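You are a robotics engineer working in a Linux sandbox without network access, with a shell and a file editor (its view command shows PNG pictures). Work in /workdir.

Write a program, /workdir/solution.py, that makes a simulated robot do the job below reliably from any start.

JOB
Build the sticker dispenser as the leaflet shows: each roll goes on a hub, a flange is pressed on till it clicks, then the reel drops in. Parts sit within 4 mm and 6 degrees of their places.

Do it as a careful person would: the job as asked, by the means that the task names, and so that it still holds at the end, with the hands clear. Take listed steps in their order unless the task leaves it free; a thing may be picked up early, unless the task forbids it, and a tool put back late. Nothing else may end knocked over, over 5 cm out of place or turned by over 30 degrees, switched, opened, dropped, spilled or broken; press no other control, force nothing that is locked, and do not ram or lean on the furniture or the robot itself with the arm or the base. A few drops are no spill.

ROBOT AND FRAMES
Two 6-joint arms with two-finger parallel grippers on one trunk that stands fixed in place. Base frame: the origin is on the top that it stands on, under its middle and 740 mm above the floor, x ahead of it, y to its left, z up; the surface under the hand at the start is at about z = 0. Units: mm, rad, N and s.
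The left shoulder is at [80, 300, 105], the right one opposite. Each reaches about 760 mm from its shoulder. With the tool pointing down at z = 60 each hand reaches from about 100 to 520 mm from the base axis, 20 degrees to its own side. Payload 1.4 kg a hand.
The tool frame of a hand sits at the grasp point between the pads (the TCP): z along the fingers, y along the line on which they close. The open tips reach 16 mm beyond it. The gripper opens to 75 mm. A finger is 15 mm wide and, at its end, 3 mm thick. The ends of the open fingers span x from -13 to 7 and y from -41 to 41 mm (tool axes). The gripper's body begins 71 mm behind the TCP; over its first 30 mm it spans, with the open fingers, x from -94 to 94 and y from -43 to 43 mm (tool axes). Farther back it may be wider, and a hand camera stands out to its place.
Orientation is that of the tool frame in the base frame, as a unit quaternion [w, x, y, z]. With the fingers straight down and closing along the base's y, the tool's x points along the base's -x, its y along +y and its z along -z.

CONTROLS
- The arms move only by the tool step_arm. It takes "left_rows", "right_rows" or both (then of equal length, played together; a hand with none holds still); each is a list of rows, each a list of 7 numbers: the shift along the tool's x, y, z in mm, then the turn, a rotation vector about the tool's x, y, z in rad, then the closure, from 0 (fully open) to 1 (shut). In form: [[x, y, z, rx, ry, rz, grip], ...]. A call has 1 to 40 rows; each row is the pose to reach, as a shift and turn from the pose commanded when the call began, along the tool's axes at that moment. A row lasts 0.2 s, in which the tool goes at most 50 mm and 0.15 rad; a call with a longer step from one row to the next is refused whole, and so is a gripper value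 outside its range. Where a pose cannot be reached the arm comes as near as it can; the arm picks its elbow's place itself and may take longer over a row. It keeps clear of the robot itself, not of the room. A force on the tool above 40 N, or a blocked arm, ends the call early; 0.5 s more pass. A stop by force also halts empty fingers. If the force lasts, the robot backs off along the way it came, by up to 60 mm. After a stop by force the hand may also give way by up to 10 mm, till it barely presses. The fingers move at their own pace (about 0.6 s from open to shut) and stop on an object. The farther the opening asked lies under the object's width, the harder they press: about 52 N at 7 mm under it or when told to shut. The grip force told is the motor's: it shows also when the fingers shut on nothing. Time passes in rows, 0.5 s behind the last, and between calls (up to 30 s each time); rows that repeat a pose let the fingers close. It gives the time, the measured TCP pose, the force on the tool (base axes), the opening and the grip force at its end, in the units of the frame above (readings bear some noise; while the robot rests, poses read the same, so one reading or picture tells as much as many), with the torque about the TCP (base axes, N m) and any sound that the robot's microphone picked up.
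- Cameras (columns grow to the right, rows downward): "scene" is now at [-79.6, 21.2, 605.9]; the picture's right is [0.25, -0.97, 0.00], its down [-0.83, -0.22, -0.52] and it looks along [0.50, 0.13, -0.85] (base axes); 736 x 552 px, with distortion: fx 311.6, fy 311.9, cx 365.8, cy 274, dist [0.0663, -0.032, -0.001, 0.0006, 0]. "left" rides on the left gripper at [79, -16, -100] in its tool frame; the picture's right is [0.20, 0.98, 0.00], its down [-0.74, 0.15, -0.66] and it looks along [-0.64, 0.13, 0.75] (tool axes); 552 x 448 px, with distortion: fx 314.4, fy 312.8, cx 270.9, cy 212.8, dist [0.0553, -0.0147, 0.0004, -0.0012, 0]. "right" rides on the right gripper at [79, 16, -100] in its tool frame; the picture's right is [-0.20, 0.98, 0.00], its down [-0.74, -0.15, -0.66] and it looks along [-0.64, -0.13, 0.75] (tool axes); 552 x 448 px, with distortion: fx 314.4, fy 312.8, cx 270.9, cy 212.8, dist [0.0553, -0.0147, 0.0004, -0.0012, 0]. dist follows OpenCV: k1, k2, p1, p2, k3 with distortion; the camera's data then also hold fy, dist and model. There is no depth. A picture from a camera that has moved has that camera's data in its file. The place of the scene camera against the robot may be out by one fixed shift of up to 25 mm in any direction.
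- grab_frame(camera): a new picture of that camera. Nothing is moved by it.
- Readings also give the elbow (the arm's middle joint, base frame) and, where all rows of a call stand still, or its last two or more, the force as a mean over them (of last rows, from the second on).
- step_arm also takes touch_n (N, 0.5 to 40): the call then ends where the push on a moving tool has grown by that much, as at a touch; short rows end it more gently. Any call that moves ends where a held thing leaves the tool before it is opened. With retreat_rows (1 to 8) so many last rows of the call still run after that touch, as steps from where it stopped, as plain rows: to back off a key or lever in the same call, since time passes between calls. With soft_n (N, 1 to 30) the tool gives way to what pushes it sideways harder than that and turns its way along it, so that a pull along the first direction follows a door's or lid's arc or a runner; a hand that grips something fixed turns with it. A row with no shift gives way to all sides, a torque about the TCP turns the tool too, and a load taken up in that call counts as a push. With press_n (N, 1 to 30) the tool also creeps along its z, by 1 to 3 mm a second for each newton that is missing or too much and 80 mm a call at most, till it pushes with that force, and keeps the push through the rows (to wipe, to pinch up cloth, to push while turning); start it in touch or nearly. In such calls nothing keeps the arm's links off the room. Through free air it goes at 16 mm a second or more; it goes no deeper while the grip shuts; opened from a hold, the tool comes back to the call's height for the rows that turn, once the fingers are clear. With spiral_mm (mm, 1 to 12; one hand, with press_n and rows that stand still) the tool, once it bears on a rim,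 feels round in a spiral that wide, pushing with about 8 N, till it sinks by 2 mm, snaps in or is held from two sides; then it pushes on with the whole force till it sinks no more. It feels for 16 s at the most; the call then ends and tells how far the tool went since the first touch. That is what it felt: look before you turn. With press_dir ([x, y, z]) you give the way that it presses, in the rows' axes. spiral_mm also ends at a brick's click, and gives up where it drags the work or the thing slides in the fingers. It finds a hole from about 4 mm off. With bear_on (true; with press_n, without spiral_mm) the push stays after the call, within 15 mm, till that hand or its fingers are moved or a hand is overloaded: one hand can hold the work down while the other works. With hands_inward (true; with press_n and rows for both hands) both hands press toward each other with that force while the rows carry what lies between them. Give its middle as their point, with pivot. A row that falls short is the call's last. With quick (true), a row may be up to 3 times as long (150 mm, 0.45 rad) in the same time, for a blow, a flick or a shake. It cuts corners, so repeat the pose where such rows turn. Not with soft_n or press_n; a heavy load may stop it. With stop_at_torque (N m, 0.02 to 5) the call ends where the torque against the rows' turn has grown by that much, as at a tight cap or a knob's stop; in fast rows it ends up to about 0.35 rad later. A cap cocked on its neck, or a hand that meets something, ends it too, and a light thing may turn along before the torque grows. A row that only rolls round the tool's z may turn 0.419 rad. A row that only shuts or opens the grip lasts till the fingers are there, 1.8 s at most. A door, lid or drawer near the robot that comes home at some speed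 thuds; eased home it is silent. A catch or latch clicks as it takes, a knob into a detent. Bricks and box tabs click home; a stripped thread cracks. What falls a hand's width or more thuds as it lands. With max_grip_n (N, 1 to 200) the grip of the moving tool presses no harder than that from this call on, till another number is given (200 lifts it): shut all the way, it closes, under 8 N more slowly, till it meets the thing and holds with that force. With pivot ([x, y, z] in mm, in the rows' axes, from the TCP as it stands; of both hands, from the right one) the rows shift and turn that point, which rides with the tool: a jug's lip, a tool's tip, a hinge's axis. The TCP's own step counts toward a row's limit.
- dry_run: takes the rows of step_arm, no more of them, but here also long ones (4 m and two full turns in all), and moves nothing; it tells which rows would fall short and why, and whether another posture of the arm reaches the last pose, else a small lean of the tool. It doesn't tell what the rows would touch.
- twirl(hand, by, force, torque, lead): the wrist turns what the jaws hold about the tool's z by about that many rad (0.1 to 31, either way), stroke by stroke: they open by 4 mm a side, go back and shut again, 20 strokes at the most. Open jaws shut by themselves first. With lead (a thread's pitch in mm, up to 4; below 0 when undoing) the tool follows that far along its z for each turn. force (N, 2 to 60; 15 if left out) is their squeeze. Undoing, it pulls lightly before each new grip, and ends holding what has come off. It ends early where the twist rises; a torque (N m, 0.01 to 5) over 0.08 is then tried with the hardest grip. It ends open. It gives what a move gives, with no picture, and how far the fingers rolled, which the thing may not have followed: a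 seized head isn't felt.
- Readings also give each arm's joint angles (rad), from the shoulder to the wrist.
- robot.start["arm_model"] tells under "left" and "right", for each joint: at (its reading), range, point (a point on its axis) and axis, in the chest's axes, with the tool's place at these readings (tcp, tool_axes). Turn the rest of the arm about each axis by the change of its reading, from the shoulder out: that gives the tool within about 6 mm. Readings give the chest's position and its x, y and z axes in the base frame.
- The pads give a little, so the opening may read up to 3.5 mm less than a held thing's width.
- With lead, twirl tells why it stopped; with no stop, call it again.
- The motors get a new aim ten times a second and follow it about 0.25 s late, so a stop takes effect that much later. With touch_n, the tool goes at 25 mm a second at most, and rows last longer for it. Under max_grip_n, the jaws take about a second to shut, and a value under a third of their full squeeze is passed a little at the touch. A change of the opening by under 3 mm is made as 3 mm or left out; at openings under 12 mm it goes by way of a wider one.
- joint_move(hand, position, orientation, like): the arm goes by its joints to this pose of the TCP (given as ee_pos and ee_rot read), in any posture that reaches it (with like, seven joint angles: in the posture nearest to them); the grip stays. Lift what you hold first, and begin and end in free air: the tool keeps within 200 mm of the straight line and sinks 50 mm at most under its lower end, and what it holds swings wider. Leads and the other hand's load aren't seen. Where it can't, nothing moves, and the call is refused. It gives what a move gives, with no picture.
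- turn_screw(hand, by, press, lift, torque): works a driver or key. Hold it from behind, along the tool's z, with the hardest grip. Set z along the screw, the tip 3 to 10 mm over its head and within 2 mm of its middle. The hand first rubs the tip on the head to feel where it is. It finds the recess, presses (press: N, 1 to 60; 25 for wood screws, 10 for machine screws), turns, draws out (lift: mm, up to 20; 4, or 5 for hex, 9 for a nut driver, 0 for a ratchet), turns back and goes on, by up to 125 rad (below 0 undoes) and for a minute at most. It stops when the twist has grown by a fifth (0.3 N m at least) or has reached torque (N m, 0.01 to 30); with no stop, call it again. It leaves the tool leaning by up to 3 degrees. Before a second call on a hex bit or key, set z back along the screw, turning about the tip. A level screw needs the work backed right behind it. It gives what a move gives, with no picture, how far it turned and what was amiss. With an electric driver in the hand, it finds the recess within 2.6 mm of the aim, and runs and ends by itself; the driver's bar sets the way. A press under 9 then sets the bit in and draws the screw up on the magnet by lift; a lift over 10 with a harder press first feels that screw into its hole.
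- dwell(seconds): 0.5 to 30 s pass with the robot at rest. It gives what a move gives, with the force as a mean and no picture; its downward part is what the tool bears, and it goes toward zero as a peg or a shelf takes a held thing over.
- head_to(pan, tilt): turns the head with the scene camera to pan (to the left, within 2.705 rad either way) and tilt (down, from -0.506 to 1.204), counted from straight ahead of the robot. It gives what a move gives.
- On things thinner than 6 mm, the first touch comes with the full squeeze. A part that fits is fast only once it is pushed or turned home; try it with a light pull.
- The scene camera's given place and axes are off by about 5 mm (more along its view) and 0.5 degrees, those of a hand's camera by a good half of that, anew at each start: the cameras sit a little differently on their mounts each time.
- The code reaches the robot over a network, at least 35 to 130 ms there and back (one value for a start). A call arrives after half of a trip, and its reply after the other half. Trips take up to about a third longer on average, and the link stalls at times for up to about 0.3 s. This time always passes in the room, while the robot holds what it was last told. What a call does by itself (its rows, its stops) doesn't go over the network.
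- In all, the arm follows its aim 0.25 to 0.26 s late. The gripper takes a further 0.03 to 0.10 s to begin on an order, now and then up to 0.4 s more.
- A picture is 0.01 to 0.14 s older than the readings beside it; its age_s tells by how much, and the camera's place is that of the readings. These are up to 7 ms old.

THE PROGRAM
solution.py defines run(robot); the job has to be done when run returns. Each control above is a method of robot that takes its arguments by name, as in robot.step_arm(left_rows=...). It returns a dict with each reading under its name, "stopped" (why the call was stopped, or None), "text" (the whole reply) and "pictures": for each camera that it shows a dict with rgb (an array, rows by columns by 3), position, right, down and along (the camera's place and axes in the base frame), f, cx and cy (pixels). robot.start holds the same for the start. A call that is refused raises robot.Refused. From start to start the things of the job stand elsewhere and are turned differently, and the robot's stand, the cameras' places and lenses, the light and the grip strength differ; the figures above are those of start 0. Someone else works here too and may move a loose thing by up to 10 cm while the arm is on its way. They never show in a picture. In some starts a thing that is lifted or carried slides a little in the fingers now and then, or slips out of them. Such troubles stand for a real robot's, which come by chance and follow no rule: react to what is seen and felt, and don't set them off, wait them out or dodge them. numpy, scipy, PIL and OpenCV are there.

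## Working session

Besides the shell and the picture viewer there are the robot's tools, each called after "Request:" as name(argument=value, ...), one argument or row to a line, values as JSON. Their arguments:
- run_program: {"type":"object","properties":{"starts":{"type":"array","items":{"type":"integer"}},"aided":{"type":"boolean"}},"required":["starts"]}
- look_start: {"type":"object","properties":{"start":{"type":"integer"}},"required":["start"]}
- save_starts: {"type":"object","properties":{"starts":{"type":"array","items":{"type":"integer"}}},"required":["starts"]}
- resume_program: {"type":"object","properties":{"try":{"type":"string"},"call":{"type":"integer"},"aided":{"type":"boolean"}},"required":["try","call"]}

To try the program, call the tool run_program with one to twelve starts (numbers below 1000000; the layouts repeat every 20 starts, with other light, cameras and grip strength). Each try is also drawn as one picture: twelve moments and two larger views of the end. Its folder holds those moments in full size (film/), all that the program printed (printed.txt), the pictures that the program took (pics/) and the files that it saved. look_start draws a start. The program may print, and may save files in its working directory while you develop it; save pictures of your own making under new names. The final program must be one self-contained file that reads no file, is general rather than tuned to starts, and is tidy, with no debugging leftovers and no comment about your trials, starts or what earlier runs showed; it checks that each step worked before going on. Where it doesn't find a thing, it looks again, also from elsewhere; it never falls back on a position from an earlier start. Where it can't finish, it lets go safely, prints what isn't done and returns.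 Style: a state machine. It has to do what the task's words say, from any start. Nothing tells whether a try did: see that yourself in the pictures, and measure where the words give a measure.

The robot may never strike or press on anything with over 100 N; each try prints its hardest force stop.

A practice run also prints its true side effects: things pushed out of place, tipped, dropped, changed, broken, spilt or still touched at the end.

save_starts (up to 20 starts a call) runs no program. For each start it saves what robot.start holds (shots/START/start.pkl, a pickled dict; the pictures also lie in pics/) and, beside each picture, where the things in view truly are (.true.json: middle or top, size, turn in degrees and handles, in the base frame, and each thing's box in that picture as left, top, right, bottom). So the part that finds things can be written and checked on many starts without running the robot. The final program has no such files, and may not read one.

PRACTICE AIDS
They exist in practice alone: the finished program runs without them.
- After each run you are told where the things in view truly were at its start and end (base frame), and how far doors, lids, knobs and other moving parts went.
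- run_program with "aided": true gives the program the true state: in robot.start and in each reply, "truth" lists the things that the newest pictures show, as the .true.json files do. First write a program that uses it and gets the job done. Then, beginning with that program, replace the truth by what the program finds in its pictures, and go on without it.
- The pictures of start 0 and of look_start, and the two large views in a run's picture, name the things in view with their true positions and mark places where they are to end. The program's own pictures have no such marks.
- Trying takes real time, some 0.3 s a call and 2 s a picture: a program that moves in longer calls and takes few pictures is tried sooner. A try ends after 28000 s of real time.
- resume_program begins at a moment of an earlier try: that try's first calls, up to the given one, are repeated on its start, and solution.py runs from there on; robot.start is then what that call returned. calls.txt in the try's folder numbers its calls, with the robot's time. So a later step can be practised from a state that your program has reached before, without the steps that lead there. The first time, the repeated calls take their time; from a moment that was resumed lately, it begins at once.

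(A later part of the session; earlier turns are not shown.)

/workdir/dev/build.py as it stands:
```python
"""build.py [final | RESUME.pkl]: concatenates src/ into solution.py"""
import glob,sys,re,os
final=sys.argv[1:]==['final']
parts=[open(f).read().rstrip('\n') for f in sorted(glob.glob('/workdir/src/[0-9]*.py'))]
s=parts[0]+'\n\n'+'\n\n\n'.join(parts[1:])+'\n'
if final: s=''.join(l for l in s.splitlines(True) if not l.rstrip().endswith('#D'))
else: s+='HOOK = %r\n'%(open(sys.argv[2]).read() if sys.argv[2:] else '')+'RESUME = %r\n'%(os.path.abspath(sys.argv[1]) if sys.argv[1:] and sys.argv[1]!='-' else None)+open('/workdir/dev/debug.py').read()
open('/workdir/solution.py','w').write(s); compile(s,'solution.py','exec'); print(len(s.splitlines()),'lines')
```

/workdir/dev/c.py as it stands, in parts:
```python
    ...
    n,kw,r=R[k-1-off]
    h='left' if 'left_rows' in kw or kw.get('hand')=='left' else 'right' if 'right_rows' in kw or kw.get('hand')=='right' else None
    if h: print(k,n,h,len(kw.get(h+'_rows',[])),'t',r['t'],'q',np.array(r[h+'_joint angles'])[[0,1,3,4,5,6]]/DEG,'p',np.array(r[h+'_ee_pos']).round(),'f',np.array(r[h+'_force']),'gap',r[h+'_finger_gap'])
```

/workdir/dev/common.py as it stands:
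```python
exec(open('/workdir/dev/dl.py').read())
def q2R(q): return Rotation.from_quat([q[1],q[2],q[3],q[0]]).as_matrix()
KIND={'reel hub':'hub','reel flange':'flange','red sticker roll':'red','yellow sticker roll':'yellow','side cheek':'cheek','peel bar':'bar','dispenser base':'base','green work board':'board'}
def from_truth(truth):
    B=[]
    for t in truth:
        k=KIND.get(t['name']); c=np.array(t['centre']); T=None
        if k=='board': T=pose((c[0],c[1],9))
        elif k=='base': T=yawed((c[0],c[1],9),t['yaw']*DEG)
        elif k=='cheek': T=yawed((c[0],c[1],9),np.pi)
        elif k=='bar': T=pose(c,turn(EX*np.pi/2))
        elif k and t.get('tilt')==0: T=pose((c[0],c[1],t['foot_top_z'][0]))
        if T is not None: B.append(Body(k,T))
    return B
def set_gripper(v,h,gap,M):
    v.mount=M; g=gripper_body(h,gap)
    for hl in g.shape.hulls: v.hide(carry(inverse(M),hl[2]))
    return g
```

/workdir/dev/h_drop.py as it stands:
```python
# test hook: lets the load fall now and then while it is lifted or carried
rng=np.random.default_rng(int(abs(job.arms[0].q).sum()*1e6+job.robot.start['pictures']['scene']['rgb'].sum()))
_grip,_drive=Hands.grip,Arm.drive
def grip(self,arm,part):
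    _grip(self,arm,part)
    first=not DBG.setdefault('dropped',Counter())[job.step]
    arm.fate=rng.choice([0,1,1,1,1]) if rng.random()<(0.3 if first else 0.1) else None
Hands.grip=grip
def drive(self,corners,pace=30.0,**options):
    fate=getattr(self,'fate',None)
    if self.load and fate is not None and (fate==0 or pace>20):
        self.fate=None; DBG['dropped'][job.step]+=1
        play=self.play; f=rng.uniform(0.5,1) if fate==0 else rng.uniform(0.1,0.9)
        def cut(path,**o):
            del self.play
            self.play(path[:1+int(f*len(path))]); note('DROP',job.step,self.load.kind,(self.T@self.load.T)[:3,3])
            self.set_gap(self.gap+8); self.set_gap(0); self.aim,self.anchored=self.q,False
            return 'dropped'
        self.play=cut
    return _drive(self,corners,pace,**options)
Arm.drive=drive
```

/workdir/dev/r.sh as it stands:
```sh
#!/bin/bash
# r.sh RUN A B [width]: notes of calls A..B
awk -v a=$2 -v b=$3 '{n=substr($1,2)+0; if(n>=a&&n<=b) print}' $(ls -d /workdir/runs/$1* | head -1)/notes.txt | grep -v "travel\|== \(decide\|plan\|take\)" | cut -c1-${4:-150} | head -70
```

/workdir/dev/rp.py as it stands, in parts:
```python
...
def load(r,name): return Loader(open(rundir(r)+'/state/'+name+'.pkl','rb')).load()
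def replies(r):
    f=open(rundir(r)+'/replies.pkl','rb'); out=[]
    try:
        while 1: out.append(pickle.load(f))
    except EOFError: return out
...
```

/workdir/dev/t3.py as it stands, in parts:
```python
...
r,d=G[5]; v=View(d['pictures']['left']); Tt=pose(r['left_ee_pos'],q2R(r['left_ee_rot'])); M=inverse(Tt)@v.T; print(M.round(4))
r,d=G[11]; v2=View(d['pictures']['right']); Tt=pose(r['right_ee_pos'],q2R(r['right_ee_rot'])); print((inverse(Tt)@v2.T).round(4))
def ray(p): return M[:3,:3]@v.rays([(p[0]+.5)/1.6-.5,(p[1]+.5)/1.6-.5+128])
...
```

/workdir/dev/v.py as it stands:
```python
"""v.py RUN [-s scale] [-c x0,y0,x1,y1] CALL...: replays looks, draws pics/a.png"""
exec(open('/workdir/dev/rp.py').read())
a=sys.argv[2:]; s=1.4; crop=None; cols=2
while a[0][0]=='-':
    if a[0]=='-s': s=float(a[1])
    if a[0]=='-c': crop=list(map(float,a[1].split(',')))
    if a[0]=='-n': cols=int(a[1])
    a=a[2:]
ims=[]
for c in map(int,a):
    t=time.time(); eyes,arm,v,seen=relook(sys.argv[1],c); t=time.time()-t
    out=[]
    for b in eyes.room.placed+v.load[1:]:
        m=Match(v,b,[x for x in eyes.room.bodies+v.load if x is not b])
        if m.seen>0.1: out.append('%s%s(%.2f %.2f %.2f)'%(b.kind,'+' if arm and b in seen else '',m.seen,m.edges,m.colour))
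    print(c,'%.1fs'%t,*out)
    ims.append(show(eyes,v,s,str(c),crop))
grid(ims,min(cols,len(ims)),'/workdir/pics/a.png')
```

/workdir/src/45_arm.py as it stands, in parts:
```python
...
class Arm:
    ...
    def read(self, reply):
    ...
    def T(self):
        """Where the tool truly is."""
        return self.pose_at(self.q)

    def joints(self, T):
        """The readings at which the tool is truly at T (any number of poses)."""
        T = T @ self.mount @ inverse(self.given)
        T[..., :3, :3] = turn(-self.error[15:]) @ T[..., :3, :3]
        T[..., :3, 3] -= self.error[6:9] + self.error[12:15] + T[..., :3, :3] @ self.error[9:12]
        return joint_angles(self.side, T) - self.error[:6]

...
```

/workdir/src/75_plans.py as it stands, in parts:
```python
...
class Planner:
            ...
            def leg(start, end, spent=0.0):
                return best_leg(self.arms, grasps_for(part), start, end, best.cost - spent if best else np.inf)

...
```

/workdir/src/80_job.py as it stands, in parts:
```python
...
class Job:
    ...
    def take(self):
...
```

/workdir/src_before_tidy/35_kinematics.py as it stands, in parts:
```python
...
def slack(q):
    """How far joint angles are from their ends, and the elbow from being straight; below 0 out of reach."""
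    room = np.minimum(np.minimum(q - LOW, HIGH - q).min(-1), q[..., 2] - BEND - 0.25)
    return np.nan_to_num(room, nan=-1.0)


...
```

```bash
cd /workdir && python3 dev/build.py - dev/h_drop.py; cat dev/ok.py | head -30
```

```text
2806 lines
"""ok.py RUNPREFIX: judges the true end state from the last truth, and lists troubles"""
import sys
exec(open('/workdir/dev/rp.py').read())
for r in sorted(glob.glob('/workdir/runs/%s*'%sys.argv[1])):
    t=open(r+'/notes.txt').read().splitlines()
    print(r[14:],'entered>0:',sum(' entered ' in l and ' entered 0' not in l for l in t),'plans',sum('PLAN' in l for l in t),'grips',sum('] gap' in l for l in t),
      'LOST',sum('LOST' in l for l in t),'search',sum('== search' in l for l in t),'snap',[l.split()[3] for l in t if 'press' in l and ']' in l and l.split()[2]=='press' and any(k.startswith(l.split()[0]) and 'snap' in k for k in t)],[l.split()[0][1:]+' '+l.split('TROUBLE')[1][:40] for l in t if 'TROUBLE' in l], [l[:12]+l.split('heard')[1][:20] for l in t if 'heard' in l and 'snap' not in l])
```

Request:
run_program(
  starts=[300001,300002,300003,300004,300005,300006,300008,300009,300010,300011],
  aided=true,
)

```text
start 300001: the program ran to its end; ended at 1137 s after 631 calls; force stops 0; side effects: none; picture: runs/052_start300001/film.png
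truly, at the start (base frame, mm): dispenser base middle [374.0, 102.0, 52.0], turned 91.0 degrees; side cheek middle [440.0, 330.0, 49.0], turned -180.0 degrees; reel hub middle [389.0, 289.0, 46.0], turned 174.0 degrees; yellow sticker roll middle [406.0, -226.0, 27.0], turned 24.0 degrees; side cheek middle [440.0, -70.0, 49.0], turned 180.0 degrees; reel hub middle [377.0, -88.0, 53.0], turned -8.0 degrees; red sticker roll middle [414.0, 424.0, 30.0], turned -99.0 degrees; peel bar middle [254.0, 130.0, 23.0], turned -90.0 degrees; reel flange middle [269.0, 525.0, 6.0], turned 16.0 degrees; reel flange middle [88.0, -125.0, 6.0], turned 152.0 degrees; yellow t-shirt middle [329.0, -428.0, 32.0], its own corners (two of the hem, then the upper outer ends) [[325.0, -349.0, 1.0], [333.0, -421.0, 1.0], [231.0, -477.0, 1.0], [406.0, -373.0, 1.0]], the middle of its top edge [307.0, -512.0, 5.0], 20% lying open; green work board middle [355.0, 130.0, 12.0], turned -90.0 degrees; sticker dispenser leaflet middle [613.0, 163.0, 133.0], turned -89.0 degrees; duster middle [282.0, 695.0, 20.0], its own corners [[341.0, 718.0, 1.0], [401.0, 663.0, 24.0], [206.0, 648.0, 1.0], [282.0, 795.0, 1.0]], 23% lying open
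truly, at the end (base frame, mm): dispenser base middle [374.0, 102.0, 52.0], turned 91.0 degrees; side cheek middle [373.0, 189.0, 55.0], turned 90.0 degrees; reel hub middle [355.0, 149.0, 74.0], turned -179.0 degrees; yellow sticker roll middle [357.0, 54.0, 73.0], turned 0.0 degrees; side cheek middle [375.0, 15.0, 55.0], turned 90.0 degrees; reel hub middle [357.0, 55.0, 74.0], turned -180.0 degrees; red sticker roll middle [355.0, 149.0, 73.0], turned 1.0 degrees; peel bar middle [404.0, 103.0, 49.0], turned -89.0 degrees; reel flange middle [355.0, 177.0, 74.0], turned -179.0 degrees; reel flange middle [357.0, 27.0, 74.0], turned 0.0 degrees; yellow t-shirt middle [329.0, -428.0, 32.0], its own corners (two of the hem, then the upper outer ends) [[325.0, -349.0, 1.0], [333.0, -421.0, 1.0], [231.0, -477.0, 1.0], [406.0, -373.0, 1.0]], the middle of its top edge [307.0, -512.0, 5.0], 20% lying open
Trouble with cheek 1: the load has slipped in the fingers.
Trouble with the hub for the yellow roll: the load has slipped in the fingers.
Trouble with the hub for the yellow roll: the load has slipped in the fingers.
Trouble with the flange on the yellow roll: the load has slipped in the fingers.
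Trouble with the yellow reel: the load has slipped in the fingers.
Trouble with the hub for the red roll: the load has slipped in the fingers.
Trouble with the hub for the red roll: the load has slipped in the fingers.
Trouble with the flange on the red roll: the load has slipped in the fingers.
Trouble with the bar: the load has slipped in the fingers.
Trouble with the bar: the load has slipped in the fingers.
The dispenser is built.
calls 631 t 1136.9 real 1309/1667

start 300002: the program ran to its end; ended at 714 s after 428 calls; force stops 0; side effects: none; picture: runs/052_start300002/film.png
truly, at the start (base frame, mm): dispenser base middle [325.0, -220.0, 52.0], turned -90.0 degrees; side cheek middle [390.0, -20.0, 49.0], turned -180.0 degrees; reel hub middle [334.0, -16.0, 53.0], turned -162.0 degrees; yellow sticker roll middle [360.0, -569.0, 28.0], turned -179.0 degrees; side cheek middle [390.0, -420.0, 49.0], turned -180.0 degrees; reel hub middle [299.0, -324.0, 42.0], turned 1.0 degrees; red sticker roll middle [200.0, -65.0, 30.0], turned -117.0 degrees; peel bar middle [204.0, -220.0, 23.0], turned -90.0 degrees; reel flange middle [244.0, 190.0, 6.0], turned -90.0 degrees; reel flange middle [203.0, -590.0, 6.0], turned -65.0 degrees; green work board middle [305.0, -220.0, 12.0], turned -90.0 degrees; sticker dispenser leaflet middle [558.0, -195.0, 133.0], turned -90.0 degrees; duster middle [232.0, 345.0, 20.0], its own corners [[291.0, 368.0, 1.0], [351.0, 313.0, 24.0], [156.0, 298.0, 1.0], [232.0, 445.0, 1.0]], 23% lying open
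truly, at the end (base frame, mm): dispenser base middle [325.0, -220.0, 52.0], turned -90.0 degrees; side cheek middle [325.0, -307.0, 55.0], turned -90.0 degrees; reel hub middle [343.0, -174.0, 74.0], turned 0.0 degrees; yellow sticker roll middle [343.0, -175.0, 73.0], turned -180.0 degrees; side cheek middle [325.0, -133.0, 55.0], turned -90.0 degrees; reel hub middle [342.0, -267.0, 74.0], turned 180.0 degrees; red sticker roll middle [342.0, -267.0, 73.0], turned 0.0 degrees; peel bar middle [295.0, -220.0, 49.0], turned -90.0 degrees; reel flange middle [342.0, -295.0, 74.0], turned 0.0 degrees; reel flange middle [343.0, -146.0, 74.0], turned -180.0 degrees; yellow t-shirt middle [279.0, -778.0, 32.0], its own corners (two of the hem, then the upper outer ends) [[275.0, -699.0, 1.0], [283.0, -771.0, 1.0], [181.0, -827.0, 1.0], [356.0, -723.0, 1.0]], the middle of its top edge [257.0, -862.0, 5.0], 20% lying open; duster middle [232.0, 345.0, 20.0], its own corners [[291.0, 368.0, 1.0], [351.0, 313.0, 24.0], [156.0, 298.0, 1.0], [232.0, 445.0, 1.0]], 23% lying open
Trouble with the hub for the yellow roll: the load has slipped in the fingers.
The dispenser is built.
calls 428 t 713.7 real 967/1176

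start 300003: the program ran to its end; ended at 1261 s after 610 calls; force stops 0; side effects: none; picture: runs/052_start300003/film.png
truly, at the start (base frame, mm): dispenser base middle [390.0, 221.0, 52.0], turned -70.0 degrees; side cheek middle [440.0, 430.0, 49.0], turned 180.0 degrees; reel hub middle [335.0, 415.0, 55.0], turned 90.0 degrees; yellow sticker roll middle [396.0, -105.0, 30.0], turned 165.0 degrees; side cheek middle [440.0, 30.0, 49.0], turned 180.0 degrees; reel hub middle [335.0, 45.0, 55.0], turned 90.0 degrees; red sticker roll middle [453.0, 557.0, 30.0], turned -63.0 degrees; peel bar middle [254.0, 230.0, 23.0], turned -90.0 degrees; reel flange middle [57.0, 481.0, 6.0], turned -171.0 degrees; reel flange middle [133.0, 16.0, 6.0], turned -41.0 degrees; yellow t-shirt middle [329.0, -328.0, 32.0], its own corners (two of the hem, then the upper outer ends) [[325.0, -249.0, 1.0], [333.0, -321.0, 1.0], [231.0, -377.0, 1.0], [406.0, -273.0, 1.0]], the middle of its top edge [307.0, -412.0, 5.0], 20% lying open; duster middle [282.0, 795.0, 20.0], its own corners [[341.0, 818.0, 1.0], [401.0, 763.0, 24.0], [206.0, 748.0, 1.0], [282.0, 895.0, 1.0]], 23% lying open; green work board middle [355.0, 230.0, 12.0], turned -90.0 degrees
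truly, at the end (base frame, mm): dispenser base middle [390.0, 221.0, 52.0], turned -70.0 degrees; side cheek middle [361.0, 303.0, 55.0], turned -70.0 degrees; reel hub middle [391.0, 271.0, 74.0], turned -160.0 degrees; yellow sticker roll middle [390.0, 272.0, 73.0], turned 20.0 degrees; side cheek middle [420.0, 139.0, 55.0], turned -70.0 degrees; reel hub middle [423.0, 184.0, 74.0], turned 20.0 degrees; red sticker roll middle [423.0, 183.0, 73.0], turned 20.0 degrees; peel bar middle [362.0, 209.0, 49.0], turned -70.0 degrees; reel flange middle [381.0, 297.0, 74.0], turned -160.0 degrees; reel flange middle [433.0, 157.0, 74.0], turned 20.0 degrees; duster middle [282.0, 795.0, 20.0], its own corners [[341.0, 818.0, 1.0], [401.0, 763.0, 24.0], [206.0, 748.0, 1.0], [282.0, 895.0, 1.0]], 23% lying open; yellow t-shirt middle [329.0, -328.0, 32.0], its own corners (two of the hem, then the upper outer ends) [[325.0, -249.0, 1.0], [333.0, -321.0, 1.0], [231.0, -377.0, 1.0], [406.0, -273.0, 1.0]], the middle of its top edge [307.0, -412.0, 5.0], 20% lying open
Trouble with cheek 1: the load has slipped in the fingers.
Trouble with cheek 2: the load has slipped in the fingers.
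Trouble with the red roll: the load has slipped in the fingers.
Trouble with the red roll: the load has slipped in the fingers.
Trouble with the red roll: no way is found.
Trouble with the red roll: no way is found.
Trouble with the red reel: the load has slipped in the fingers.
Trouble with the red reel: the right hand does not get to its place.
Trouble with the bar: the load has slipped in the fingers.
The dispenser is built.
calls 610 t 1260.7 real 1359/1807

start 300004: the program ran to its end; ended at 560 s after 289 calls; force stops 0; side effects: none; picture: runs/052_start300004/film.png
truly, at the start (base frame, mm): dispenser base middle [375.0, 230.0, 52.0], turned -90.0 degrees; side cheek middle [440.0, 430.0, 49.0], turned 180.0 degrees; reel hub middle [335.0, 415.0, 55.0], turned 90.0 degrees; yellow sticker roll middle [330.0, -92.0, 30.0], turned -140.0 degrees; side cheek middle [440.0, 30.0, 49.0], turned 180.0 degrees; reel hub middle [335.0, 45.0, 55.0], turned 90.0 degrees; peel bar middle [254.0, 230.0, 23.0], turned -90.0 degrees; reel flange middle [129.0, 463.0, 6.0], turned -167.0 degrees; reel flange middle [208.0, -41.0, 13.0], turned -117.0 degrees; yellow t-shirt middle [329.0, -328.0, 32.0], its own corners (two of the hem, then the upper outer ends) [[325.0, -249.0, 1.0], [333.0, -321.0, 1.0], [231.0, -377.0, 1.0], [406.0, -273.0, 1.0]], the middle of its top edge [307.0, -412.0, 5.0], 20% lying open; green work board middle [355.0, 230.0, 12.0], turned -90.0 degrees; sticker dispenser leaflet middle [631.0, 241.0, 133.0], turned -91.0 degrees
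truly, at the end (base frame, mm): dispenser base middle [375.0, 230.0, 52.0], turned -90.0 degrees; side cheek middle [375.0, 143.0, 55.0], turned -90.0 degrees; reel hub middle [393.0, 277.0, 74.0], turned 0.0 degrees; yellow sticker roll middle [393.0, 277.0, 73.0], turned 180.0 degrees; side cheek middle [375.0, 317.0, 55.0], turned -90.0 degrees; reel hub middle [335.0, 45.0, 55.0], turned 90.0 degrees; red sticker roll middle [334.0, 46.0, 54.0], turned 32.0 degrees; peel bar middle [255.0, 230.0, 23.0], turned -89.0 degrees; reel flange middle [393.0, 305.0, 74.0], turned 0.0 degrees; reel flange middle [377.0, 181.0, 35.0], turned 132.0 degrees; duster middle [282.0, 795.0, 20.0], its own corners [[341.0, 818.0, 1.0], [401.0, 763.0, 24.0], [206.0, 748.0, 1.0], [282.0, 895.0, 1.0]], 23% lying open; yellow t-shirt middle [329.0, -328.0, 32.0], its own corners (two of the hem, then the upper outer ends) [[325.0, -249.0, 1.0], [333.0, -321.0, 1.0], [231.0, -377.0, 1.0], [406.0, -273.0, 1.0]], the middle of its top edge [307.0, -412.0, 5.0], 20% lying open
Trouble with the yellow roll: the load has slipped in the fingers.
Trouble with the flange on the yellow roll: the load has slipped in the fingers.
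Trouble with the yellow reel: the load has slipped in the fingers.
Trouble with the flange on the red roll: no way is found.
Trouble with the flange on the red roll: no way is found.
Trouble with the flange on the red roll: no way is found.
Trouble with the flange on the red roll: no way is found.
Trouble with the flange on the red roll: no way is found.
Not done: the flange on the red roll and the steps after it.
calls 289 t 559.9 real 645/918

start 300005: the program ran to its end; ended at 1008 s after 553 calls; force stops 0; side effects: none; picture: runs/052_start300005/film.png
truly, at the start (base frame, mm): dispenser base middle [375.0, 30.0, 52.0], turned -90.0 degrees; side cheek middle [440.0, 230.0, 49.0], turned 180.0 degrees; reel hub middle [335.0, 215.0, 55.0], turned 90.0 degrees; yellow sticker roll middle [507.0, -239.0, 27.0], turned 153.0 degrees; side cheek middle [440.0, -170.0, 49.0], turned 180.0 degrees; reel hub middle [412.0, -141.0, 44.0], turned -82.0 degrees; red sticker roll middle [261.0, 186.0, 30.0], turned -98.0 degrees; peel bar middle [254.0, 30.0, 23.0], turned -90.0 degrees; reel flange middle [263.0, 367.0, 15.0], turned -34.0 degrees; reel flange middle [246.0, -201.0, 15.0], turned -119.0 degrees; yellow t-shirt middle [329.0, -528.0, 32.0], its own corners (two of the hem, then the upper outer ends) [[325.0, -449.0, 1.0], [333.0, -521.0, 1.0], [231.0, -577.0, 1.0], [406.0, -473.0, 1.0]], the middle of its top edge [307.0, -612.0, 5.0], 20% lying open; green work board middle [355.0, 30.0, 12.0], turned -90.0 degrees; sticker dispenser leaflet middle [618.0, 45.0, 133.0], turned -92.0 degrees; duster middle [282.0, 595.0, 20.0], its own corners [[341.0, 618.0, 1.0], [401.0, 563.0, 24.0], [206.0, 548.0, 1.0], [282.0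, 695.0, 1.0]], 23% lying open
truly, at the end (base frame, mm): dispenser base middle [375.0, 30.0, 52.0], turned -90.0 degrees; side cheek middle [375.0, 117.0, 55.0], turned -90.0 degrees; reel hub middle [393.0, 78.0, 74.0], turned 0.0 degrees; yellow sticker roll middle [394.0, 78.0, 73.0], turned 0.0 degrees; side cheek middle [375.0, -57.0, 55.0], turned -90.0 degrees; reel hub middle [393.0, -18.0, 74.0], turned -180.0 degrees; red sticker roll middle [392.0, -18.0, 73.0], turned 0.0 degrees; peel bar middle [344.0, 30.0, 49.0], turned -90.0 degrees; reel flange middle [393.0, -46.0, 74.0], turned 0.0 degrees; reel flange middle [393.0, 106.0, 74.0], turned -180.0 degrees; duster middle [282.0, 595.0, 20.0], its own corners [[341.0, 618.0, 1.0], [401.0, 563.0, 24.0], [206.0, 548.0, 1.0], [282.0, 695.0, 1.0]], 23% lying open; yellow t-shirt middle [329.0, -528.0, 32.0], its own corners (two of the hem, then the upper outer ends) [[325.0, -449.0, 1.0], [333.0, -521.0, 1.0], [231.0, -577.0, 1.0], [406.0, -473.0, 1.0]], the middle of its top edge [307.0, -612.0, 5.0], 20% lying open
Trouble with cheek 1: the load has slipped in the fingers.
Trouble with the flange on the yellow roll: the load has slipped in the fingers.
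Trouble with the hub for the red roll: the load has slipped in the fingers.
Trouble with the flange on the red roll: the load has slipped in the fingers.
Trouble with the bar: the load has slipped in the fingers.
The dispenser is built.
calls 553 t 1008.0 real 1256/1565

start 300006: the program ran to its end; ended at 826 s after 367 calls; force stops 0; side effects: cheek on the floor; picture: runs/052_start300006/film.png
truly, at the start (base frame, mm): dispenser base middle [375.0, 30.0, 52.0], turned -90.0 degrees; side cheek middle [440.0, 230.0, 49.0], turned 180.0 degrees; reel hub middle [373.0, 206.0, 53.0], turned 65.0 degrees; yellow sticker roll middle [431.0, -304.0, 30.0], turned -105.0 degrees; side cheek middle [440.0, -170.0, 49.0], turned 180.0 degrees; reel hub middle [327.0, -187.0, 53.0], turned -160.0 degrees; red sticker roll middle [428.0, 346.0, 30.0], turned 87.0 degrees; peel bar middle [254.0, 30.0, 23.0], turned -90.0 degrees; reel flange middle [241.0, 251.0, 15.0], turned -85.0 degrees; reel flange middle [223.0, -195.0, 15.0], turned 73.0 degrees; yellow t-shirt middle [329.0, -528.0, 32.0], its own corners (two of the hem, then the upper outer ends) [[325.0, -449.0, 1.0], [333.0, -521.0, 1.0], [231.0, -577.0, 1.0], [406.0, -473.0, 1.0]], the middle of its top edge [307.0, -612.0, 5.0], 20% lying open; green work board middle [355.0, 30.0, 12.0], turned -90.0 degrees; duster middle [282.0, 595.0, 20.0], its own corners [[341.0, 618.0, 1.0], [401.0, 563.0, 24.0], [206.0, 548.0, 1.0], [282.0, 695.0, 1.0]], 23% lying open; sticker dispenser leaflet middle [625.0, 26.0, 133.0], turned -91.0 degrees
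truly, at the end (base frame, mm): dispenser base middle [375.0, 30.0, 52.0], turned -90.0 degrees; side cheek middle [375.0, 117.0, 55.0], turned -90.0 degrees; reel hub middle [402.0, 223.0, 28.0], turned 131.0 degrees; yellow sticker roll middle [431.0, -304.0, 30.0], turned -105.0 degrees; reel hub middle [341.0, -213.0, 47.0], turned -138.0 degrees; red sticker roll middle [428.0, 346.0, 30.0], turned 87.0 degrees; peel bar middle [269.0, 29.0, 21.0], turned -101.0 degrees; reel flange middle [241.0, 251.0, 15.0], turned -85.0 degrees; reel flange middle [223.0, -195.0, 15.0], turned 73.0 degrees; duster middle [282.0, 595.0, 20.0], its own corners [[341.0, 618.0, 1.0], [401.0, 563.0, 24.0], [206.0, 548.0, 1.0], [282.0, 695.0, 1.0]], 23% lying open; yellow t-shirt middle [329.0, -528.0, 32.0], its own corners (two of the hem, then the upper outer ends) [[325.0, -449.0, 1.0], [333.0, -521.0, 1.0], [231.0, -577.0, 1.0], [406.0, -473.0, 1.0]], the middle of its top edge [307.0, -612.0, 5.0], 20% lying open
Trouble with cheek 2: the load has slipped in the fingers.
Trouble with cheek 2: the load has slipped in the fingers.
Trouble with cheek 2: the right hand does not get to its place.
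Trouble with cheek 2: the load has slipped in the fingers.
Trouble with cheek 2: the part was not gripped.
Not done: cheek 2 and the steps after it.
calls 367 t 825.9 real 765/1184

start 300008: the program ran to its end; ended at 840 s after 478 calls; force stops 0; side effects: dispenser board is still touched; picture: runs/052_start300008/film.png
truly, at the start (base frame, mm): dispenser base middle [375.0, 30.0, 52.0], turned -90.0 degrees; side cheek middle [440.0, 230.0, 49.0], turned 180.0 degrees; reel hub middle [428.0, 171.0, 28.0], turned -175.0 degrees; yellow sticker roll middle [362.0, -292.0, 30.0], turned -112.0 degrees; side cheek middle [440.0, -170.0, 49.0], turned 180.0 degrees; reel hub middle [411.0, -144.0, 44.0], turned 93.0 degrees; red sticker roll middle [402.0, 346.0, 30.0], turned -128.0 degrees; peel bar middle [254.0, 30.0, 23.0], turned -90.0 degrees; reel flange middle [196.0, 260.0, 11.0], turned 98.0 degrees; reel flange middle [213.0, -189.0, 15.0], turned 63.0 degrees; yellow t-shirt middle [329.0, -528.0, 32.0], its own corners (two of the hem, then the upper outer ends) [[325.0, -449.0, 1.0], [333.0, -521.0, 1.0], [231.0, -577.0, 1.0], [406.0, -473.0, 1.0]], the middle of its top edge [307.0, -612.0, 5.0], 20% lying open; green work board middle [355.0, 30.0, 12.0], turned -90.0 degrees; sticker dispenser leaflet middle [631.0, 86.0, 133.0], turned -90.0 degrees; duster middle [282.0, 595.0, 20.0], its own corners [[341.0, 618.0, 1.0], [401.0, 563.0, 24.0], [206.0, 548.0, 1.0], [282.0, 695.0, 1.0]], 23% lying open
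truly, at the end (base frame, mm): dispenser base middle [375.0, 30.0, 52.0], turned -90.0 degrees; side cheek middle [375.0, 117.0, 55.0], turned -90.0 degrees; reel hub middle [335.0, 215.0, 55.0], turned -52.0 degrees; yellow sticker roll middle [393.0, 78.0, 73.0], turned 0.0 degrees; side cheek middle [375.0, -57.0, 55.0], turned -90.0 degrees; reel hub middle [393.0, 78.0, 74.0], turned 0.0 degrees; red sticker roll middle [334.0, 215.0, 54.0], turned -160.0 degrees; peel bar middle [254.0, 30.0, 23.0], turned -90.0 degrees; reel flange middle [335.0, 215.0, 83.0], turned 172.0 degrees; reel flange middle [393.0, 106.0, 74.0], turned 0.0 degrees; green work board middle [355.0, 30.0, 12.0], turned -90.0 degrees; duster middle [282.0, 595.0, 20.0], its own corners [[341.0, 618.0, 1.0], [401.0, 563.0, 24.0], [206.0, 548.0, 1.0], [282.0, 695.0, 1.0]], 23% lying open; sticker dispenser leaflet middle [631.0, 86.0, 133.0], turned -90.0 degrees
Trouble with cheek 2: the load has slipped in the fingers.
Trouble with the hub for the yellow roll: the load has slipped in the fingers.
Trouble with the hub for the red roll: the load has slipped in the fingers.
Trouble with the hub for the red roll: the load has slipped in the fingers.
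Trouble with the red reel: a move is out of reach.
Trouble with the red reel: a move is out of reach.
Trouble with the red reel: a move is out of reach.
Trouble with the red reel: a move is out of reach.
Trouble with the red reel: a move is out of reach.
Trouble with the red reel: a move is out of reach.
Trouble with the red reel: a move is out of reach.
Trouble with the red reel: a move is out of reach.
Trouble with the red reel: a move is out of reach.
Trouble with the red reel: a move is out of reach.
Trouble with the red reel: a move is out of reach.
Trouble with the red reel: a move is out of reach.
Trouble with the red reel: a move is out of reach.
Trouble with the red reel: a move is out of reach.
Trouble with the red reel: a move is out of reach.
Trouble with the red reel: a move is out of reach.
Trouble with the red reel: a move is out of reach.
Trouble with the red reel: a move is out of reach.
Trouble with the red reel: a move is out of reach.
Trouble with the red reel: a move is out of reach.
Trouble with the red reel: a move is out of reach.
Trouble with the red reel: a move is out of reach.
Trouble with the red reel: a move is out of reach.
Trouble with the red reel: a move is out of reach.
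Trouble with the red reel: a move is out of reach.
Trouble with the red reel: a move is out of reach.
Trouble with the red reel: a move is out of reach.
Trouble with the red reel: a move is out of reach.
Trouble with the red reel: a move is out of reach.
Trouble with the red reel: a move is out of reach.
Not done: the red reel and the steps after it.
calls 478 t 840.2 real 1151/1396

start 300009: the program ran to its end; ended at 675 s after 408 calls; force stops 0; side effects: none; picture: runs/052_start300009/film.png
truly, at the start (base frame, mm): dispenser base middle [375.0, 130.0, 52.0], turned -90.0 degrees; side cheek middle [440.0, 330.0, 49.0], turned 180.0 degrees; reel hub middle [341.0, 284.0, 53.0], turned -87.0 degrees; yellow sticker roll middle [421.0, -202.0, 30.0], turned -60.0 degrees; side cheek middle [440.0, -70.0, 49.0], turned 180.0 degrees; reel hub middle [335.0, -55.0, 55.0], turned 90.0 degrees; red sticker roll middle [375.0, 488.0, 26.0], turned 69.0 degrees; peel bar middle [254.0, 130.0, 23.0], turned -90.0 degrees; reel flange middle [222.0, -239.0, 6.0], turned 68.0 degrees; yellow t-shirt middle [329.0, -428.0, 32.0], its own corners (two of the hem, then the upper outer ends) [[325.0, -349.0, 1.0], [333.0, -421.0, 1.0], [231.0, -477.0, 1.0], [406.0, -373.0, 1.0]], the middle of its top edge [307.0, -512.0, 5.0], 20% lying open; green work board middle [355.0, 130.0, 12.0], turned -90.0 degrees; sticker dispenser leaflet middle [615.0, 112.0, 133.0], turned -91.0 degrees; duster middle [282.0, 695.0, 20.0], its own corners [[341.0, 718.0, 1.0], [401.0, 663.0, 24.0], [206.0, 648.0, 1.0], [282.0, 795.0, 1.0]], 23% lying open
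truly, at the end (base frame, mm): dispenser base middle [375.0, 130.0, 52.0], turned -90.0 degrees; side cheek middle [375.0, 217.0, 55.0], turned -90.0 degrees; reel hub middle [393.0, 83.0, 74.0], turned -180.0 degrees; yellow sticker roll middle [392.0, 176.0, 73.0], turned 0.0 degrees; side cheek middle [375.0, 43.0, 55.0], turned -90.0 degrees; reel hub middle [392.0, 176.0, 74.0], turned -180.0 degrees; red sticker roll middle [393.0, 82.0, 73.0], turned 0.0 degrees; peel bar middle [345.0, 129.0, 49.0], turned -90.0 degrees; reel flange middle [392.0, 204.0, 74.0], turned 0.0 degrees; reel flange middle [393.0, 55.0, 74.0], turned -180.0 degrees; yellow t-shirt middle [329.0, -428.0, 32.0], its own corners (two of the hem, then the upper outer ends) [[325.0, -349.0, 1.0], [333.0, -421.0, 1.0], [231.0, -477.0, 1.0], [406.0, -373.0, 1.0]], the middle of its top edge [307.0, -512.0, 5.0], 20% lying open
Trouble with the flange on the yellow roll: the load has slipped in the fingers.
Trouble with the red roll: the load has slipped in the fingers.
Trouble with the red reel: the load has slipped in the fingers.
The dispenser is built.
calls 408 t 674.9 real 902/1104

start 300010: the program ran to its end; ended at 809 s after 467 calls; force stops 0; side effects: none; picture: runs/052_start300010/film.png
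truly, at the start (base frame, mm): dispenser base middle [346.0, 24.0, 52.0], turned -173.0 degrees; side cheek middle [390.0, 280.0, 49.0], turned 180.0 degrees; reel hub middle [323.0, 253.0, 53.0], turned -2.0 degrees; yellow sticker roll middle [335.0, -232.0, 30.0], turned 155.0 degrees; side cheek middle [390.0, -120.0, 49.0], turned 180.0 degrees; reel hub middle [285.0, -105.0, 55.0], turned 90.0 degrees; red sticker roll middle [390.0, 412.0, 30.0], turned 76.0 degrees; peel bar middle [204.0, 80.0, 23.0], turned -90.0 degrees; reel flange middle [209.0, 306.0, 15.0], turned -88.0 degrees; reel flange middle [117.0, -133.0, 6.0], turned 87.0 degrees; yellow t-shirt middle [279.0, -478.0, 32.0], its own corners (two of the hem, then the upper outer ends) [[275.0, -399.0, 1.0], [283.0, -471.0, 1.0], [181.0, -527.0, 1.0], [356.0, -423.0, 1.0]], the middle of its top edge [257.0, -562.0, 5.0], 20% lying open; green work board middle [305.0, 80.0, 12.0], turned -90.0 degrees; sticker dispenser leaflet middle [576.0, 92.0, 133.0], turned -90.0 degrees; duster middle [232.0, 645.0, 20.0], its own corners [[291.0, 668.0, 1.0], [351.0, 613.0, 24.0], [156.0, 598.0, 1.0], [232.0, 745.0, 1.0]], 23% lying open
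truly, at the end (base frame, mm): dispenser base middle [346.0, 24.0, 52.0], turned -173.0 degrees; side cheek middle [432.0, 35.0, 55.0], turned -173.0 degrees; reel hub middle [302.0, 0.0, 74.0], turned -83.0 degrees; yellow sticker roll middle [395.0, 12.0, 73.0], turned -83.0 degrees; side cheek middle [260.0, 13.0, 55.0], turned -173.0 degrees; reel hub middle [395.0, 12.0, 74.0], turned 97.0 degrees; red sticker roll middle [303.0, 0.0, 73.0], turned -83.0 degrees; peel bar middle [342.0, 54.0, 49.0], turned 7.0 degrees; reel flange middle [274.0, -3.0, 74.0], turned 97.0 degrees; reel flange middle [423.0, 16.0, 74.0], turned 97.0 degrees; duster middle [232.0, 645.0, 20.0], its own corners [[291.0, 668.0, 1.0], [351.0, 613.0, 24.0], [156.0, 598.0, 1.0], [232.0, 745.0, 1.0]], 23% lying open; yellow t-shirt middle [279.0, -478.0, 32.0], its own corners (two of the hem, then the upper outer ends) [[275.0, -399.0, 1.0], [283.0, -471.0, 1.0], [181.0, -527.0, 1.0], [356.0, -423.0, 1.0]], the middle of its top edge [257.0, -562.0, 5.0], 20% lying open
Trouble with cheek 1: the load has slipped in the fingers.
Trouble with cheek 2: the load has slipped in the fingers.
Trouble with cheek 2: there is no free way for the left arm.
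Trouble with cheek 2: there is no free way for the left arm.
Trouble with cheek 2: there is no free way for the left arm.
Trouble with the yellow reel: the load has slipped in the fingers.
Trouble with the red reel: the load has slipped in the fingers.
The dispenser is built.
calls 467 t 808.9 real 1070/1321

start 300011: the program ran to its end; ended at 506 s after 250 calls; force stops 0; side effects: none; picture: runs/052_start300011/film.png
truly, at the start (base frame, mm): dispenser base middle [375.0, 30.0, 52.0], turned -90.0 degrees; side cheek middle [440.0, 230.0, 49.0], turned 180.0 degrees; reel hub middle [349.0, 245.0, 53.0], turned 107.0 degrees; yellow sticker roll middle [400.0, -322.0, 27.0], turned -172.0 degrees; side cheek middle [440.0, -170.0, 49.0], turned 180.0 degrees; reel hub middle [335.0, -155.0, 55.0], turned 90.0 degrees; red sticker roll middle [419.0, 383.0, 27.0], turned -116.0 degrees; peel bar middle [254.0, 30.0, 23.0], turned -90.0 degrees; reel flange middle [209.0, 374.0, 13.0], turned -145.0 degrees; reel flange middle [240.0, -175.0, 15.0], turned 66.0 degrees; yellow t-shirt middle [329.0, -528.0, 32.0], its own corners (two of the hem, then the upper outer ends) [[325.0, -449.0, 1.0], [333.0, -521.0, 1.0], [231.0, -577.0, 1.0], [406.0, -473.0, 1.0]], the middle of its top edge [307.0, -612.0, 5.0], 20% lying open; green work board middle [355.0, 30.0, 12.0], turned -90.0 degrees; sticker dispenser leaflet middle [623.0, 50.0, 133.0], turned -92.0 degrees; duster middle [282.0, 595.0, 20.0], its own corners [[341.0, 618.0, 1.0], [401.0, 563.0, 24.0], [206.0, 548.0, 1.0], [282.0, 695.0, 1.0]], 23% lying open
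truly, at the end (base frame, mm): dispenser base middle [375.0, 30.0, 52.0], turned -90.0 degrees; side cheek middle [375.0, 117.0, 55.0], turned -90.0 degrees; reel hub middle [349.0, 245.0, 53.0], turned 107.0 degrees; yellow sticker roll middle [422.0, 75.0, 56.0], turned -80.0 degrees; side cheek middle [375.0, -57.0, 55.0], turned -90.0 degrees; reel hub middle [422.0, 76.0, 56.0], turned 96.0 degrees; red sticker roll middle [419.0, 383.0, 27.0], turned -116.0 degrees; peel bar middle [254.0, 30.0, 23.0], turned -90.0 degrees; reel flange middle [209.0, 374.0, 13.0], turned -145.0 degrees; reel flange middle [395.0, 71.0, 58.0], turned 96.0 degrees; duster middle [282.0, 595.0, 20.0], its own corners [[341.0, 618.0, 1.0], [401.0, 563.0, 24.0], [206.0, 548.0, 1.0], [282.0, 695.0, 1.0]], 23% lying open; yellow t-shirt middle [329.0, -528.0, 32.0], its own corners (two of the hem, then the upper outer ends) [[325.0, -449.0, 1.0], [333.0, -521.0, 1.0], [231.0, -577.0, 1.0], [406.0, -473.0, 1.0]], the middle of its top edge [307.0, -612.0, 5.0], 20% lying open
Trouble with cheek 1: the left arm was stopped: dropped.
Trouble with the yellow roll: the load has slipped in the fingers.
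Trouble with the hub for the yellow roll: the load has slipped in the fingers.
Trouble with the yellow reel: the load has slipped in the fingers.
Trouble with the yellow reel: no way is found.
Trouble with the yellow reel: no way is found.
Trouble with the yellow reel: no way is found.
Trouble with the yellow reel: no way is found.
Trouble with the yellow reel: no way is found.
Not done: the yellow reel and the steps after it.
calls 250 t 506.2 real 524/723
```

```bash
cd /workdir && grep -n "TROUBLE a move" runs/052_start300008/notes.txt | head -2; n=$(grep "TROUBLE a move" runs/052_start300008/notes.txt | head -1 | awk '{print substr($1,2)+0}'); dev/r.sh 052_start300008 $((n-22)) $((n+3)) 170; sed -n 60,206p src/45_arm.py
```

```text
513:[421 713s] TROUBLE a move is out of reach
515:[423 718s] TROUBLE a move is out of reach
[399 668s] press 16 None -0.89 [ 1.5  1.4 15.2] [ 0.4 -1.5  0.6] [-0.4  0.   0.1]
[400 669s] press 21 None -1.52 [ 0.  -0.5 19. ] [ 0.5 -2.4  0.6] [-0.5 -0.  -0.1]
[401 671s] press 25 None -3.79 [-0.3  0.  20.1] [ 1.8 -2.8  2.3] [-0.6 -0.4 -0.3]
[402 672s] REPLY step_arm None heard: snap
[402 672s] press 28 None -6.96 [ 0.2  0.6 25.2] [ 3.1 -1.8  3.2] [-0.7 -0.9  0.2]
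[403 675s] == release (826/1062)
[406 678s]   look 141 l [ 0.  -0.6  0.1] [ 0.2 -0.  -0. ] h
[406 678s] == verify (830/1066)
[406 678s] left flange False False true [-185.   -41.    73.5] err [ 0.9 -0.3 -0.6]
[407 678s]   overview 142
[407 678s] PLAN the red reel | hub [349.5 201.2  55. ] right lean 50 cost 11.01 to [408.   12.4  73.8] base
[411 693s]   look 143 r [ 1.2  0.5 -4.1] [ 0.2 -0.  -0.2] b
[412 693s]   overview 144
[414 700s]   look 145 r [ 1.9  0.8 -0.2] [ 0.1 -0.6 -0.1] h hub*[ 4.9 -0.6 -0. ]
[415 700s]   overview 146
[415 700s] PLAN the red reel | hub [353.3 201.8  64.2] right lean 54 cost 12.33 to [408.4  12.4  73.8] base
[417 707s]   look 147 r [ 2.1  0.1 -3.6] [-0.1  0.1 -0.3] bh hub[-2.   0.6 -2.1]
[417 707s] take miss 36.0 [-3.   0.3  1.7] [ 1.  -0.5 -3.8]
[421 713s] TROUBLE a move is out of reach
[421 713s] == recover (865/1109)
[423 718s] TROUBLE a move is out of reach
[423 718s] == recover (875/1119)
    def pose_at(self, q):
        return self.carrier(q, self.error) @ self.given @ inverse(self.mount)

    @property
    def T(self):
        """Where the tool truly is."""
        return self.pose_at(self.q)

    def joints(self, T):
        """The readings at which the tool is truly at T (any number of poses)."""
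        T = T @ self.mount @ inverse(self.given)
        T[..., :3, :3] = turn(-self.error[15:]) @ T[..., :3, :3]
        T[..., :3, 3] -= self.error[6:9] + self.error[12:15] + T[..., :3, :3] @ self.error[9:12]
        return joint_angles(self.side, T) - self.error[:6]

    def picture(self):
        """A picture from this hand, placed by the readings."""
        view = View(self.robot.grab_frame(camera=self.name)['pictures'][self.name])
        gripper = gripper_body(self.name, self.gap)
        if self.gap > 70 and len(self.mounts) < 9:
            self.find_fingers(view, gripper)
        H = self.sensitivity(self.q, self.given)
        view.T, view.mount, view.cov = self.T @ self.mount, self.mount, H @ self.cov @ H.T
        for _, _, corners in gripper.shape.hulls:
            view.hide(carry(inverse(self.mount), corners))
        view.load = [gripper] + [self.load] * bool(self.load)
        return view

    def find_fingers(self, view, gripper):
        """Learns from the fingers' edges how the camera sits on the tool."""
        view.mount, gripper.cov = self.given, spread((3.5, 2, 4), 0.3)
        match = fit(view, gripper, [], reach=(5, 3, 2))
        if match.edges > 0.35:
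            self.mounts.append(twist_to(np.eye(4), match.T, gripper.centre))
            self.mount = inverse(nudged(np.eye(4), np.median(self.mounts, 0), gripper.centre)) @ self.given

    def learn(self, before, view, cov):
        """Takes in that the camera was found at view.T, with this covariance, rather than at before."""
        gain = self.cov @ self.sensitivity(self.q, self.given).T @ np.linalg.inv(view.cov)
        self.error += gain @ twist_to(before, view.T, before[:3, 3])
        self.cov = self.cov - gain @ (view.cov - cov) @ gain.T
        self.cov = (self.cov + self.cov.T) / 2 + np.diag(np.r_[np.full(6, 0.01 * DEG), np.full(12, 0.0)] ** 2)

    # -------- moves

    def anchor(self):
        """Gives the arm a command in absolute terms, from which later rows are counted."""
        q = np.clip(self.q, LOW + 0.02, HIGH - 0.02)
        T = skeleton(self.side, q)[1]
        try:
            self.read(self.robot.joint_move(hand=self.name, position=T[:3, 3].tolist(), like=np.insert(q, 2, 0).tolist(),
                                            orientation=np.roll(Rotation.from_matrix(T[:3, :3]).as_quat(), 1).tolist()))
            self.anchored = True
        except self.robot.Refused:
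            self.anchored = False
        self.aim = q

    def play(self, path, **options):
        """Commands joint angles, a row for each. Returns why the arm was stopped, or None."""
        for k in range(0, len(path), 40):
            back = inverse(skeleton(self.side, self.aim)[1])
            steps = [back @ skeleton(self.side, q)[1] for q in path[k:k + 40]]
            rows = [[*T[:3, 3].tolist(), *turn_vector(T[:3, :3]).tolist(), self.closure] for T in steps]
            self.read(self.robot.step_arm(**{self.name + '_rows': rows}, **options))
            self.aim = path[k:k + 40][-1]
            if self.reply['stopped'] or 'out of reach' in self.reply['text']:
                self.aim, self.anchored, self.sag = self.q, False, np.zeros(6)
            if self.reply['stopped']:
                return self.reply['stopped']
        return None

    def drive(self, corners, pace=30.0, **options):
        """Goes through joint angles in rows of pace mm, leading each joint by its friction's lag."""
        path, last, moved = [], self.aim, corners[0] - self.q
        lead = self.LAG * (np.tanh(moved / (0.12 * DEG)) + np.tanh(moved / (1.5 * DEG))) / 2
        self.sag = self.sag * np.exp(-abs(corners[-1] - self.q).max() / 0.5)
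        for before, q in zip(corners[:1] + corners, corners):
            lead = np.clip(lead + 0.6 * (q - before), -self.LAG, self.LAG)
            path += self.rows(last, q + lead + self.sag, pace)
            last = path[-1]
        return self.play(path, **options)

    def rows(self, start, end, pace):
        count = 2 + int(span(self.side, start, end) / pace)
        return list(np.clip(np.linspace(start, end, count)[1:], LOW + 0.003, HIGH - 0.003))

    def line(self, goal, start=None):
        """Joint angles along the straight way of the tool to a pose."""
        start = self.T if start is None else start
        twist = twist_to(start, goal, start[:3, 3])
        count = 1 + int(np.linalg.norm(twist[:3]) / 6 + np.linalg.norm(twist[3:]) / 0.06)
        path = self.joints(np.array([nudged(start, twist * (k + 1) / count, start[:3, 3]) for k in range(count)]))
        if slack(path).min() < -0.03:
            raise Trouble('a move is out of reach')
        return list(path)

    def glide(self, goal, pace=10.0, **options):
        return self.drive(self.line(goal), pace, **options)

    def push(self, goal, point, force):
        """Aims so far beyond a pose that a point on the tool pushes there with a force."""
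        q = self.joints(goal)
        give = self.sensitivity(q, pose(point))[:3, :6].T @ force / self.STIFFNESS
        return self.play(self.rows(self.aim, q + give + self.sag, 4))

    def lean_against(self, goal, gain):
        """Learns from what is left of the way to a pose how far the joints sag."""
        self.sag = np.clip(self.sag + gain * np.nan_to_num(self.joints(goal) - self.q), -1.5 * DEG, 1.5 * DEG)

    def miss(self, goal, point):
        """The shift of a point on the tool (given in its frame) and the turn that are left to a pose."""
        return twist_to(self.T, goal, carry(self.T, point))

    def settle(self, goal, point, within=1.0, tries=4):
        """Corrects by the readings till a point on the tool is where it belongs."""
        for _ in range(tries):
            if np.linalg.norm(self.miss(goal, point) * [1, 1, 0.8, 30, 30, 30]) < within:
                return
            if self.glide(goal) or np.linalg.norm(self.miss(goal, point)[:3]) > 9:
                raise Trouble('the %s hand does not get to its place' % self.name)
            self.lean_against(goal, 0.3)

    def lower_load(self):
        """Goes straight down, as far as the arm reaches, till the load touches something."""
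        drop = self.load.twin(self.T @ self.load.T).lowest() + 5
        path = self.joints(np.array([shifted(self.T, -EZ * down) for down in np.arange(0, max(drop, 1), 5)]))
        self.play(self.rows(self.aim, self.q, 10) + [q for q in path if slack(q) > 0], touch_n=12)

    def forget_load(self):
        """Returns the load, with its pose given in the room again."""
        part, self.load = self.load, None
        part.move(self.T @ part.T)
        for body in part.group:
            body.held = False
        part.cov, part.inspected = spread(1.5, 2), False
        return part

    def set_gap(self, gap, **options):
        self.closure = float(np.clip(1 - gap / OPEN, 0, 1))
        return self.play([self.aim] * 2, **options)


def span(side, a, b):
    """The length of the way between two sets of joint angles; turns count by what a row allows."""
    poses = [skeleton(side, a + (b - a) * f)[1] for f in np.linspace(0, 1, 2 + int(abs(b - a).max() / 0.25))]
    steps = np.array([twist_to(A, B, A[:3, 3]) for A, B in zip(poses, poses[1:])])
    return max(np.linalg.norm(steps[:, :3], axis=1).max(), 310 * np.linalg.norm(steps[:, 3:], axis=1).max()) * len(steps)
```

```bash
cd /workdir && cat > dev/z8.py <<'E'
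exec(open('/workdir/dev/rp.py').read())
R=replies('052_start300008')
for k in range(414,424):
    n,kw,r=R[k]
    if n!='grab_frame': print(k+1,n,r['t'],np.round(r['right_ee_pos']),np.round(r['right_force'],1),np.round(r['right_joint angles'],2).tolist(),r['right_finger_gap'],r['stopped'],len(kw.get('right_rows',[])))
job=load('052_start300008','job_recover0421'); arm=job.arms[1]
print(arm.q.round(2).tolist(),slack(arm.q),arm.T[:3,3],arm.T[:3,2].round(2),job.current.leg.take.T[:3,3], arm.joints(job.current.leg.take.T).round(2).tolist(), arm.load)
E
python3 dev/z8.py; python3 dev/v.py 052_start300008 -s 1 -n 3 411 414 417
```

```text
416 step_arm 706.9 [305. 211.  84.] [ 0.6 13.2 -0.8] [1.41, 1.12, 0.0, 0.71, 1.11, 2.51, -1.71] 73.6 None 16
418 step_arm 709.6 [329. 210.  70.] [ 0.3 -5.7  1. ] [1.37, 1.26, 0.0, 0.5, 1.2, 2.52, -1.67] 73.6 None 7
419 step_arm 711.1 [330. 212.  69.] [-0.8  6.4  2.7] [1.37, 1.27, 0.0, 0.47, 1.2, 2.52, -1.69] 73.6 None 5
420 step_arm 712.3 [330. 212.  70.] [-0.2 11.9  3.5] [1.37, 1.26, 0.0, 0.49, 1.19, 2.52, -1.68] 73.6 None 2
421 step_arm 713.2 [330. 212.  69.] [-1.7  4.1  3.6] [1.37, 1.29, 0.0, 0.43, 1.22, 2.52, -1.68] 73.6 None 2
422 dwell 716.8 [330. 212.  69.] [-1.6  5.1  3.8] [1.37, 1.29, 0.0, 0.43, 1.22, 2.52, -1.68] 73.6 None 0
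423 step_arm 717.7 [330. 212.  69.] [-1.3  3.9  3.4] [1.37, 1.29, 0.0, 0.43, 1.22, 2.52, -1.68] 73.6 None 2
424 dwell 721.3 [330. 212.  69.] [-0.6  3.6  2. ] [1.37, 1.29, 0.0, 0.43, 1.22, 2.52, -1.68] 73.6 None 0
[1.37, 1.29, 0.43, 1.22, 2.52, -1.68] -0.0592 [342.6 205.3  65. ] [ 0.8 -0.1 -0.6] [347.7 202.1  60.7] [1.35, 1.12, 0.79, 0.95, 2.5, -1.79] None
411 0.9s base+(0.13 0.60 0.92) hub(1.00 0.26 0.90)
414 0.7s hub+(1.00 0.67 0.89)
417 0.8s base+(0.17 0.65 0.94) hub+(1.00 0.63 0.90)
```

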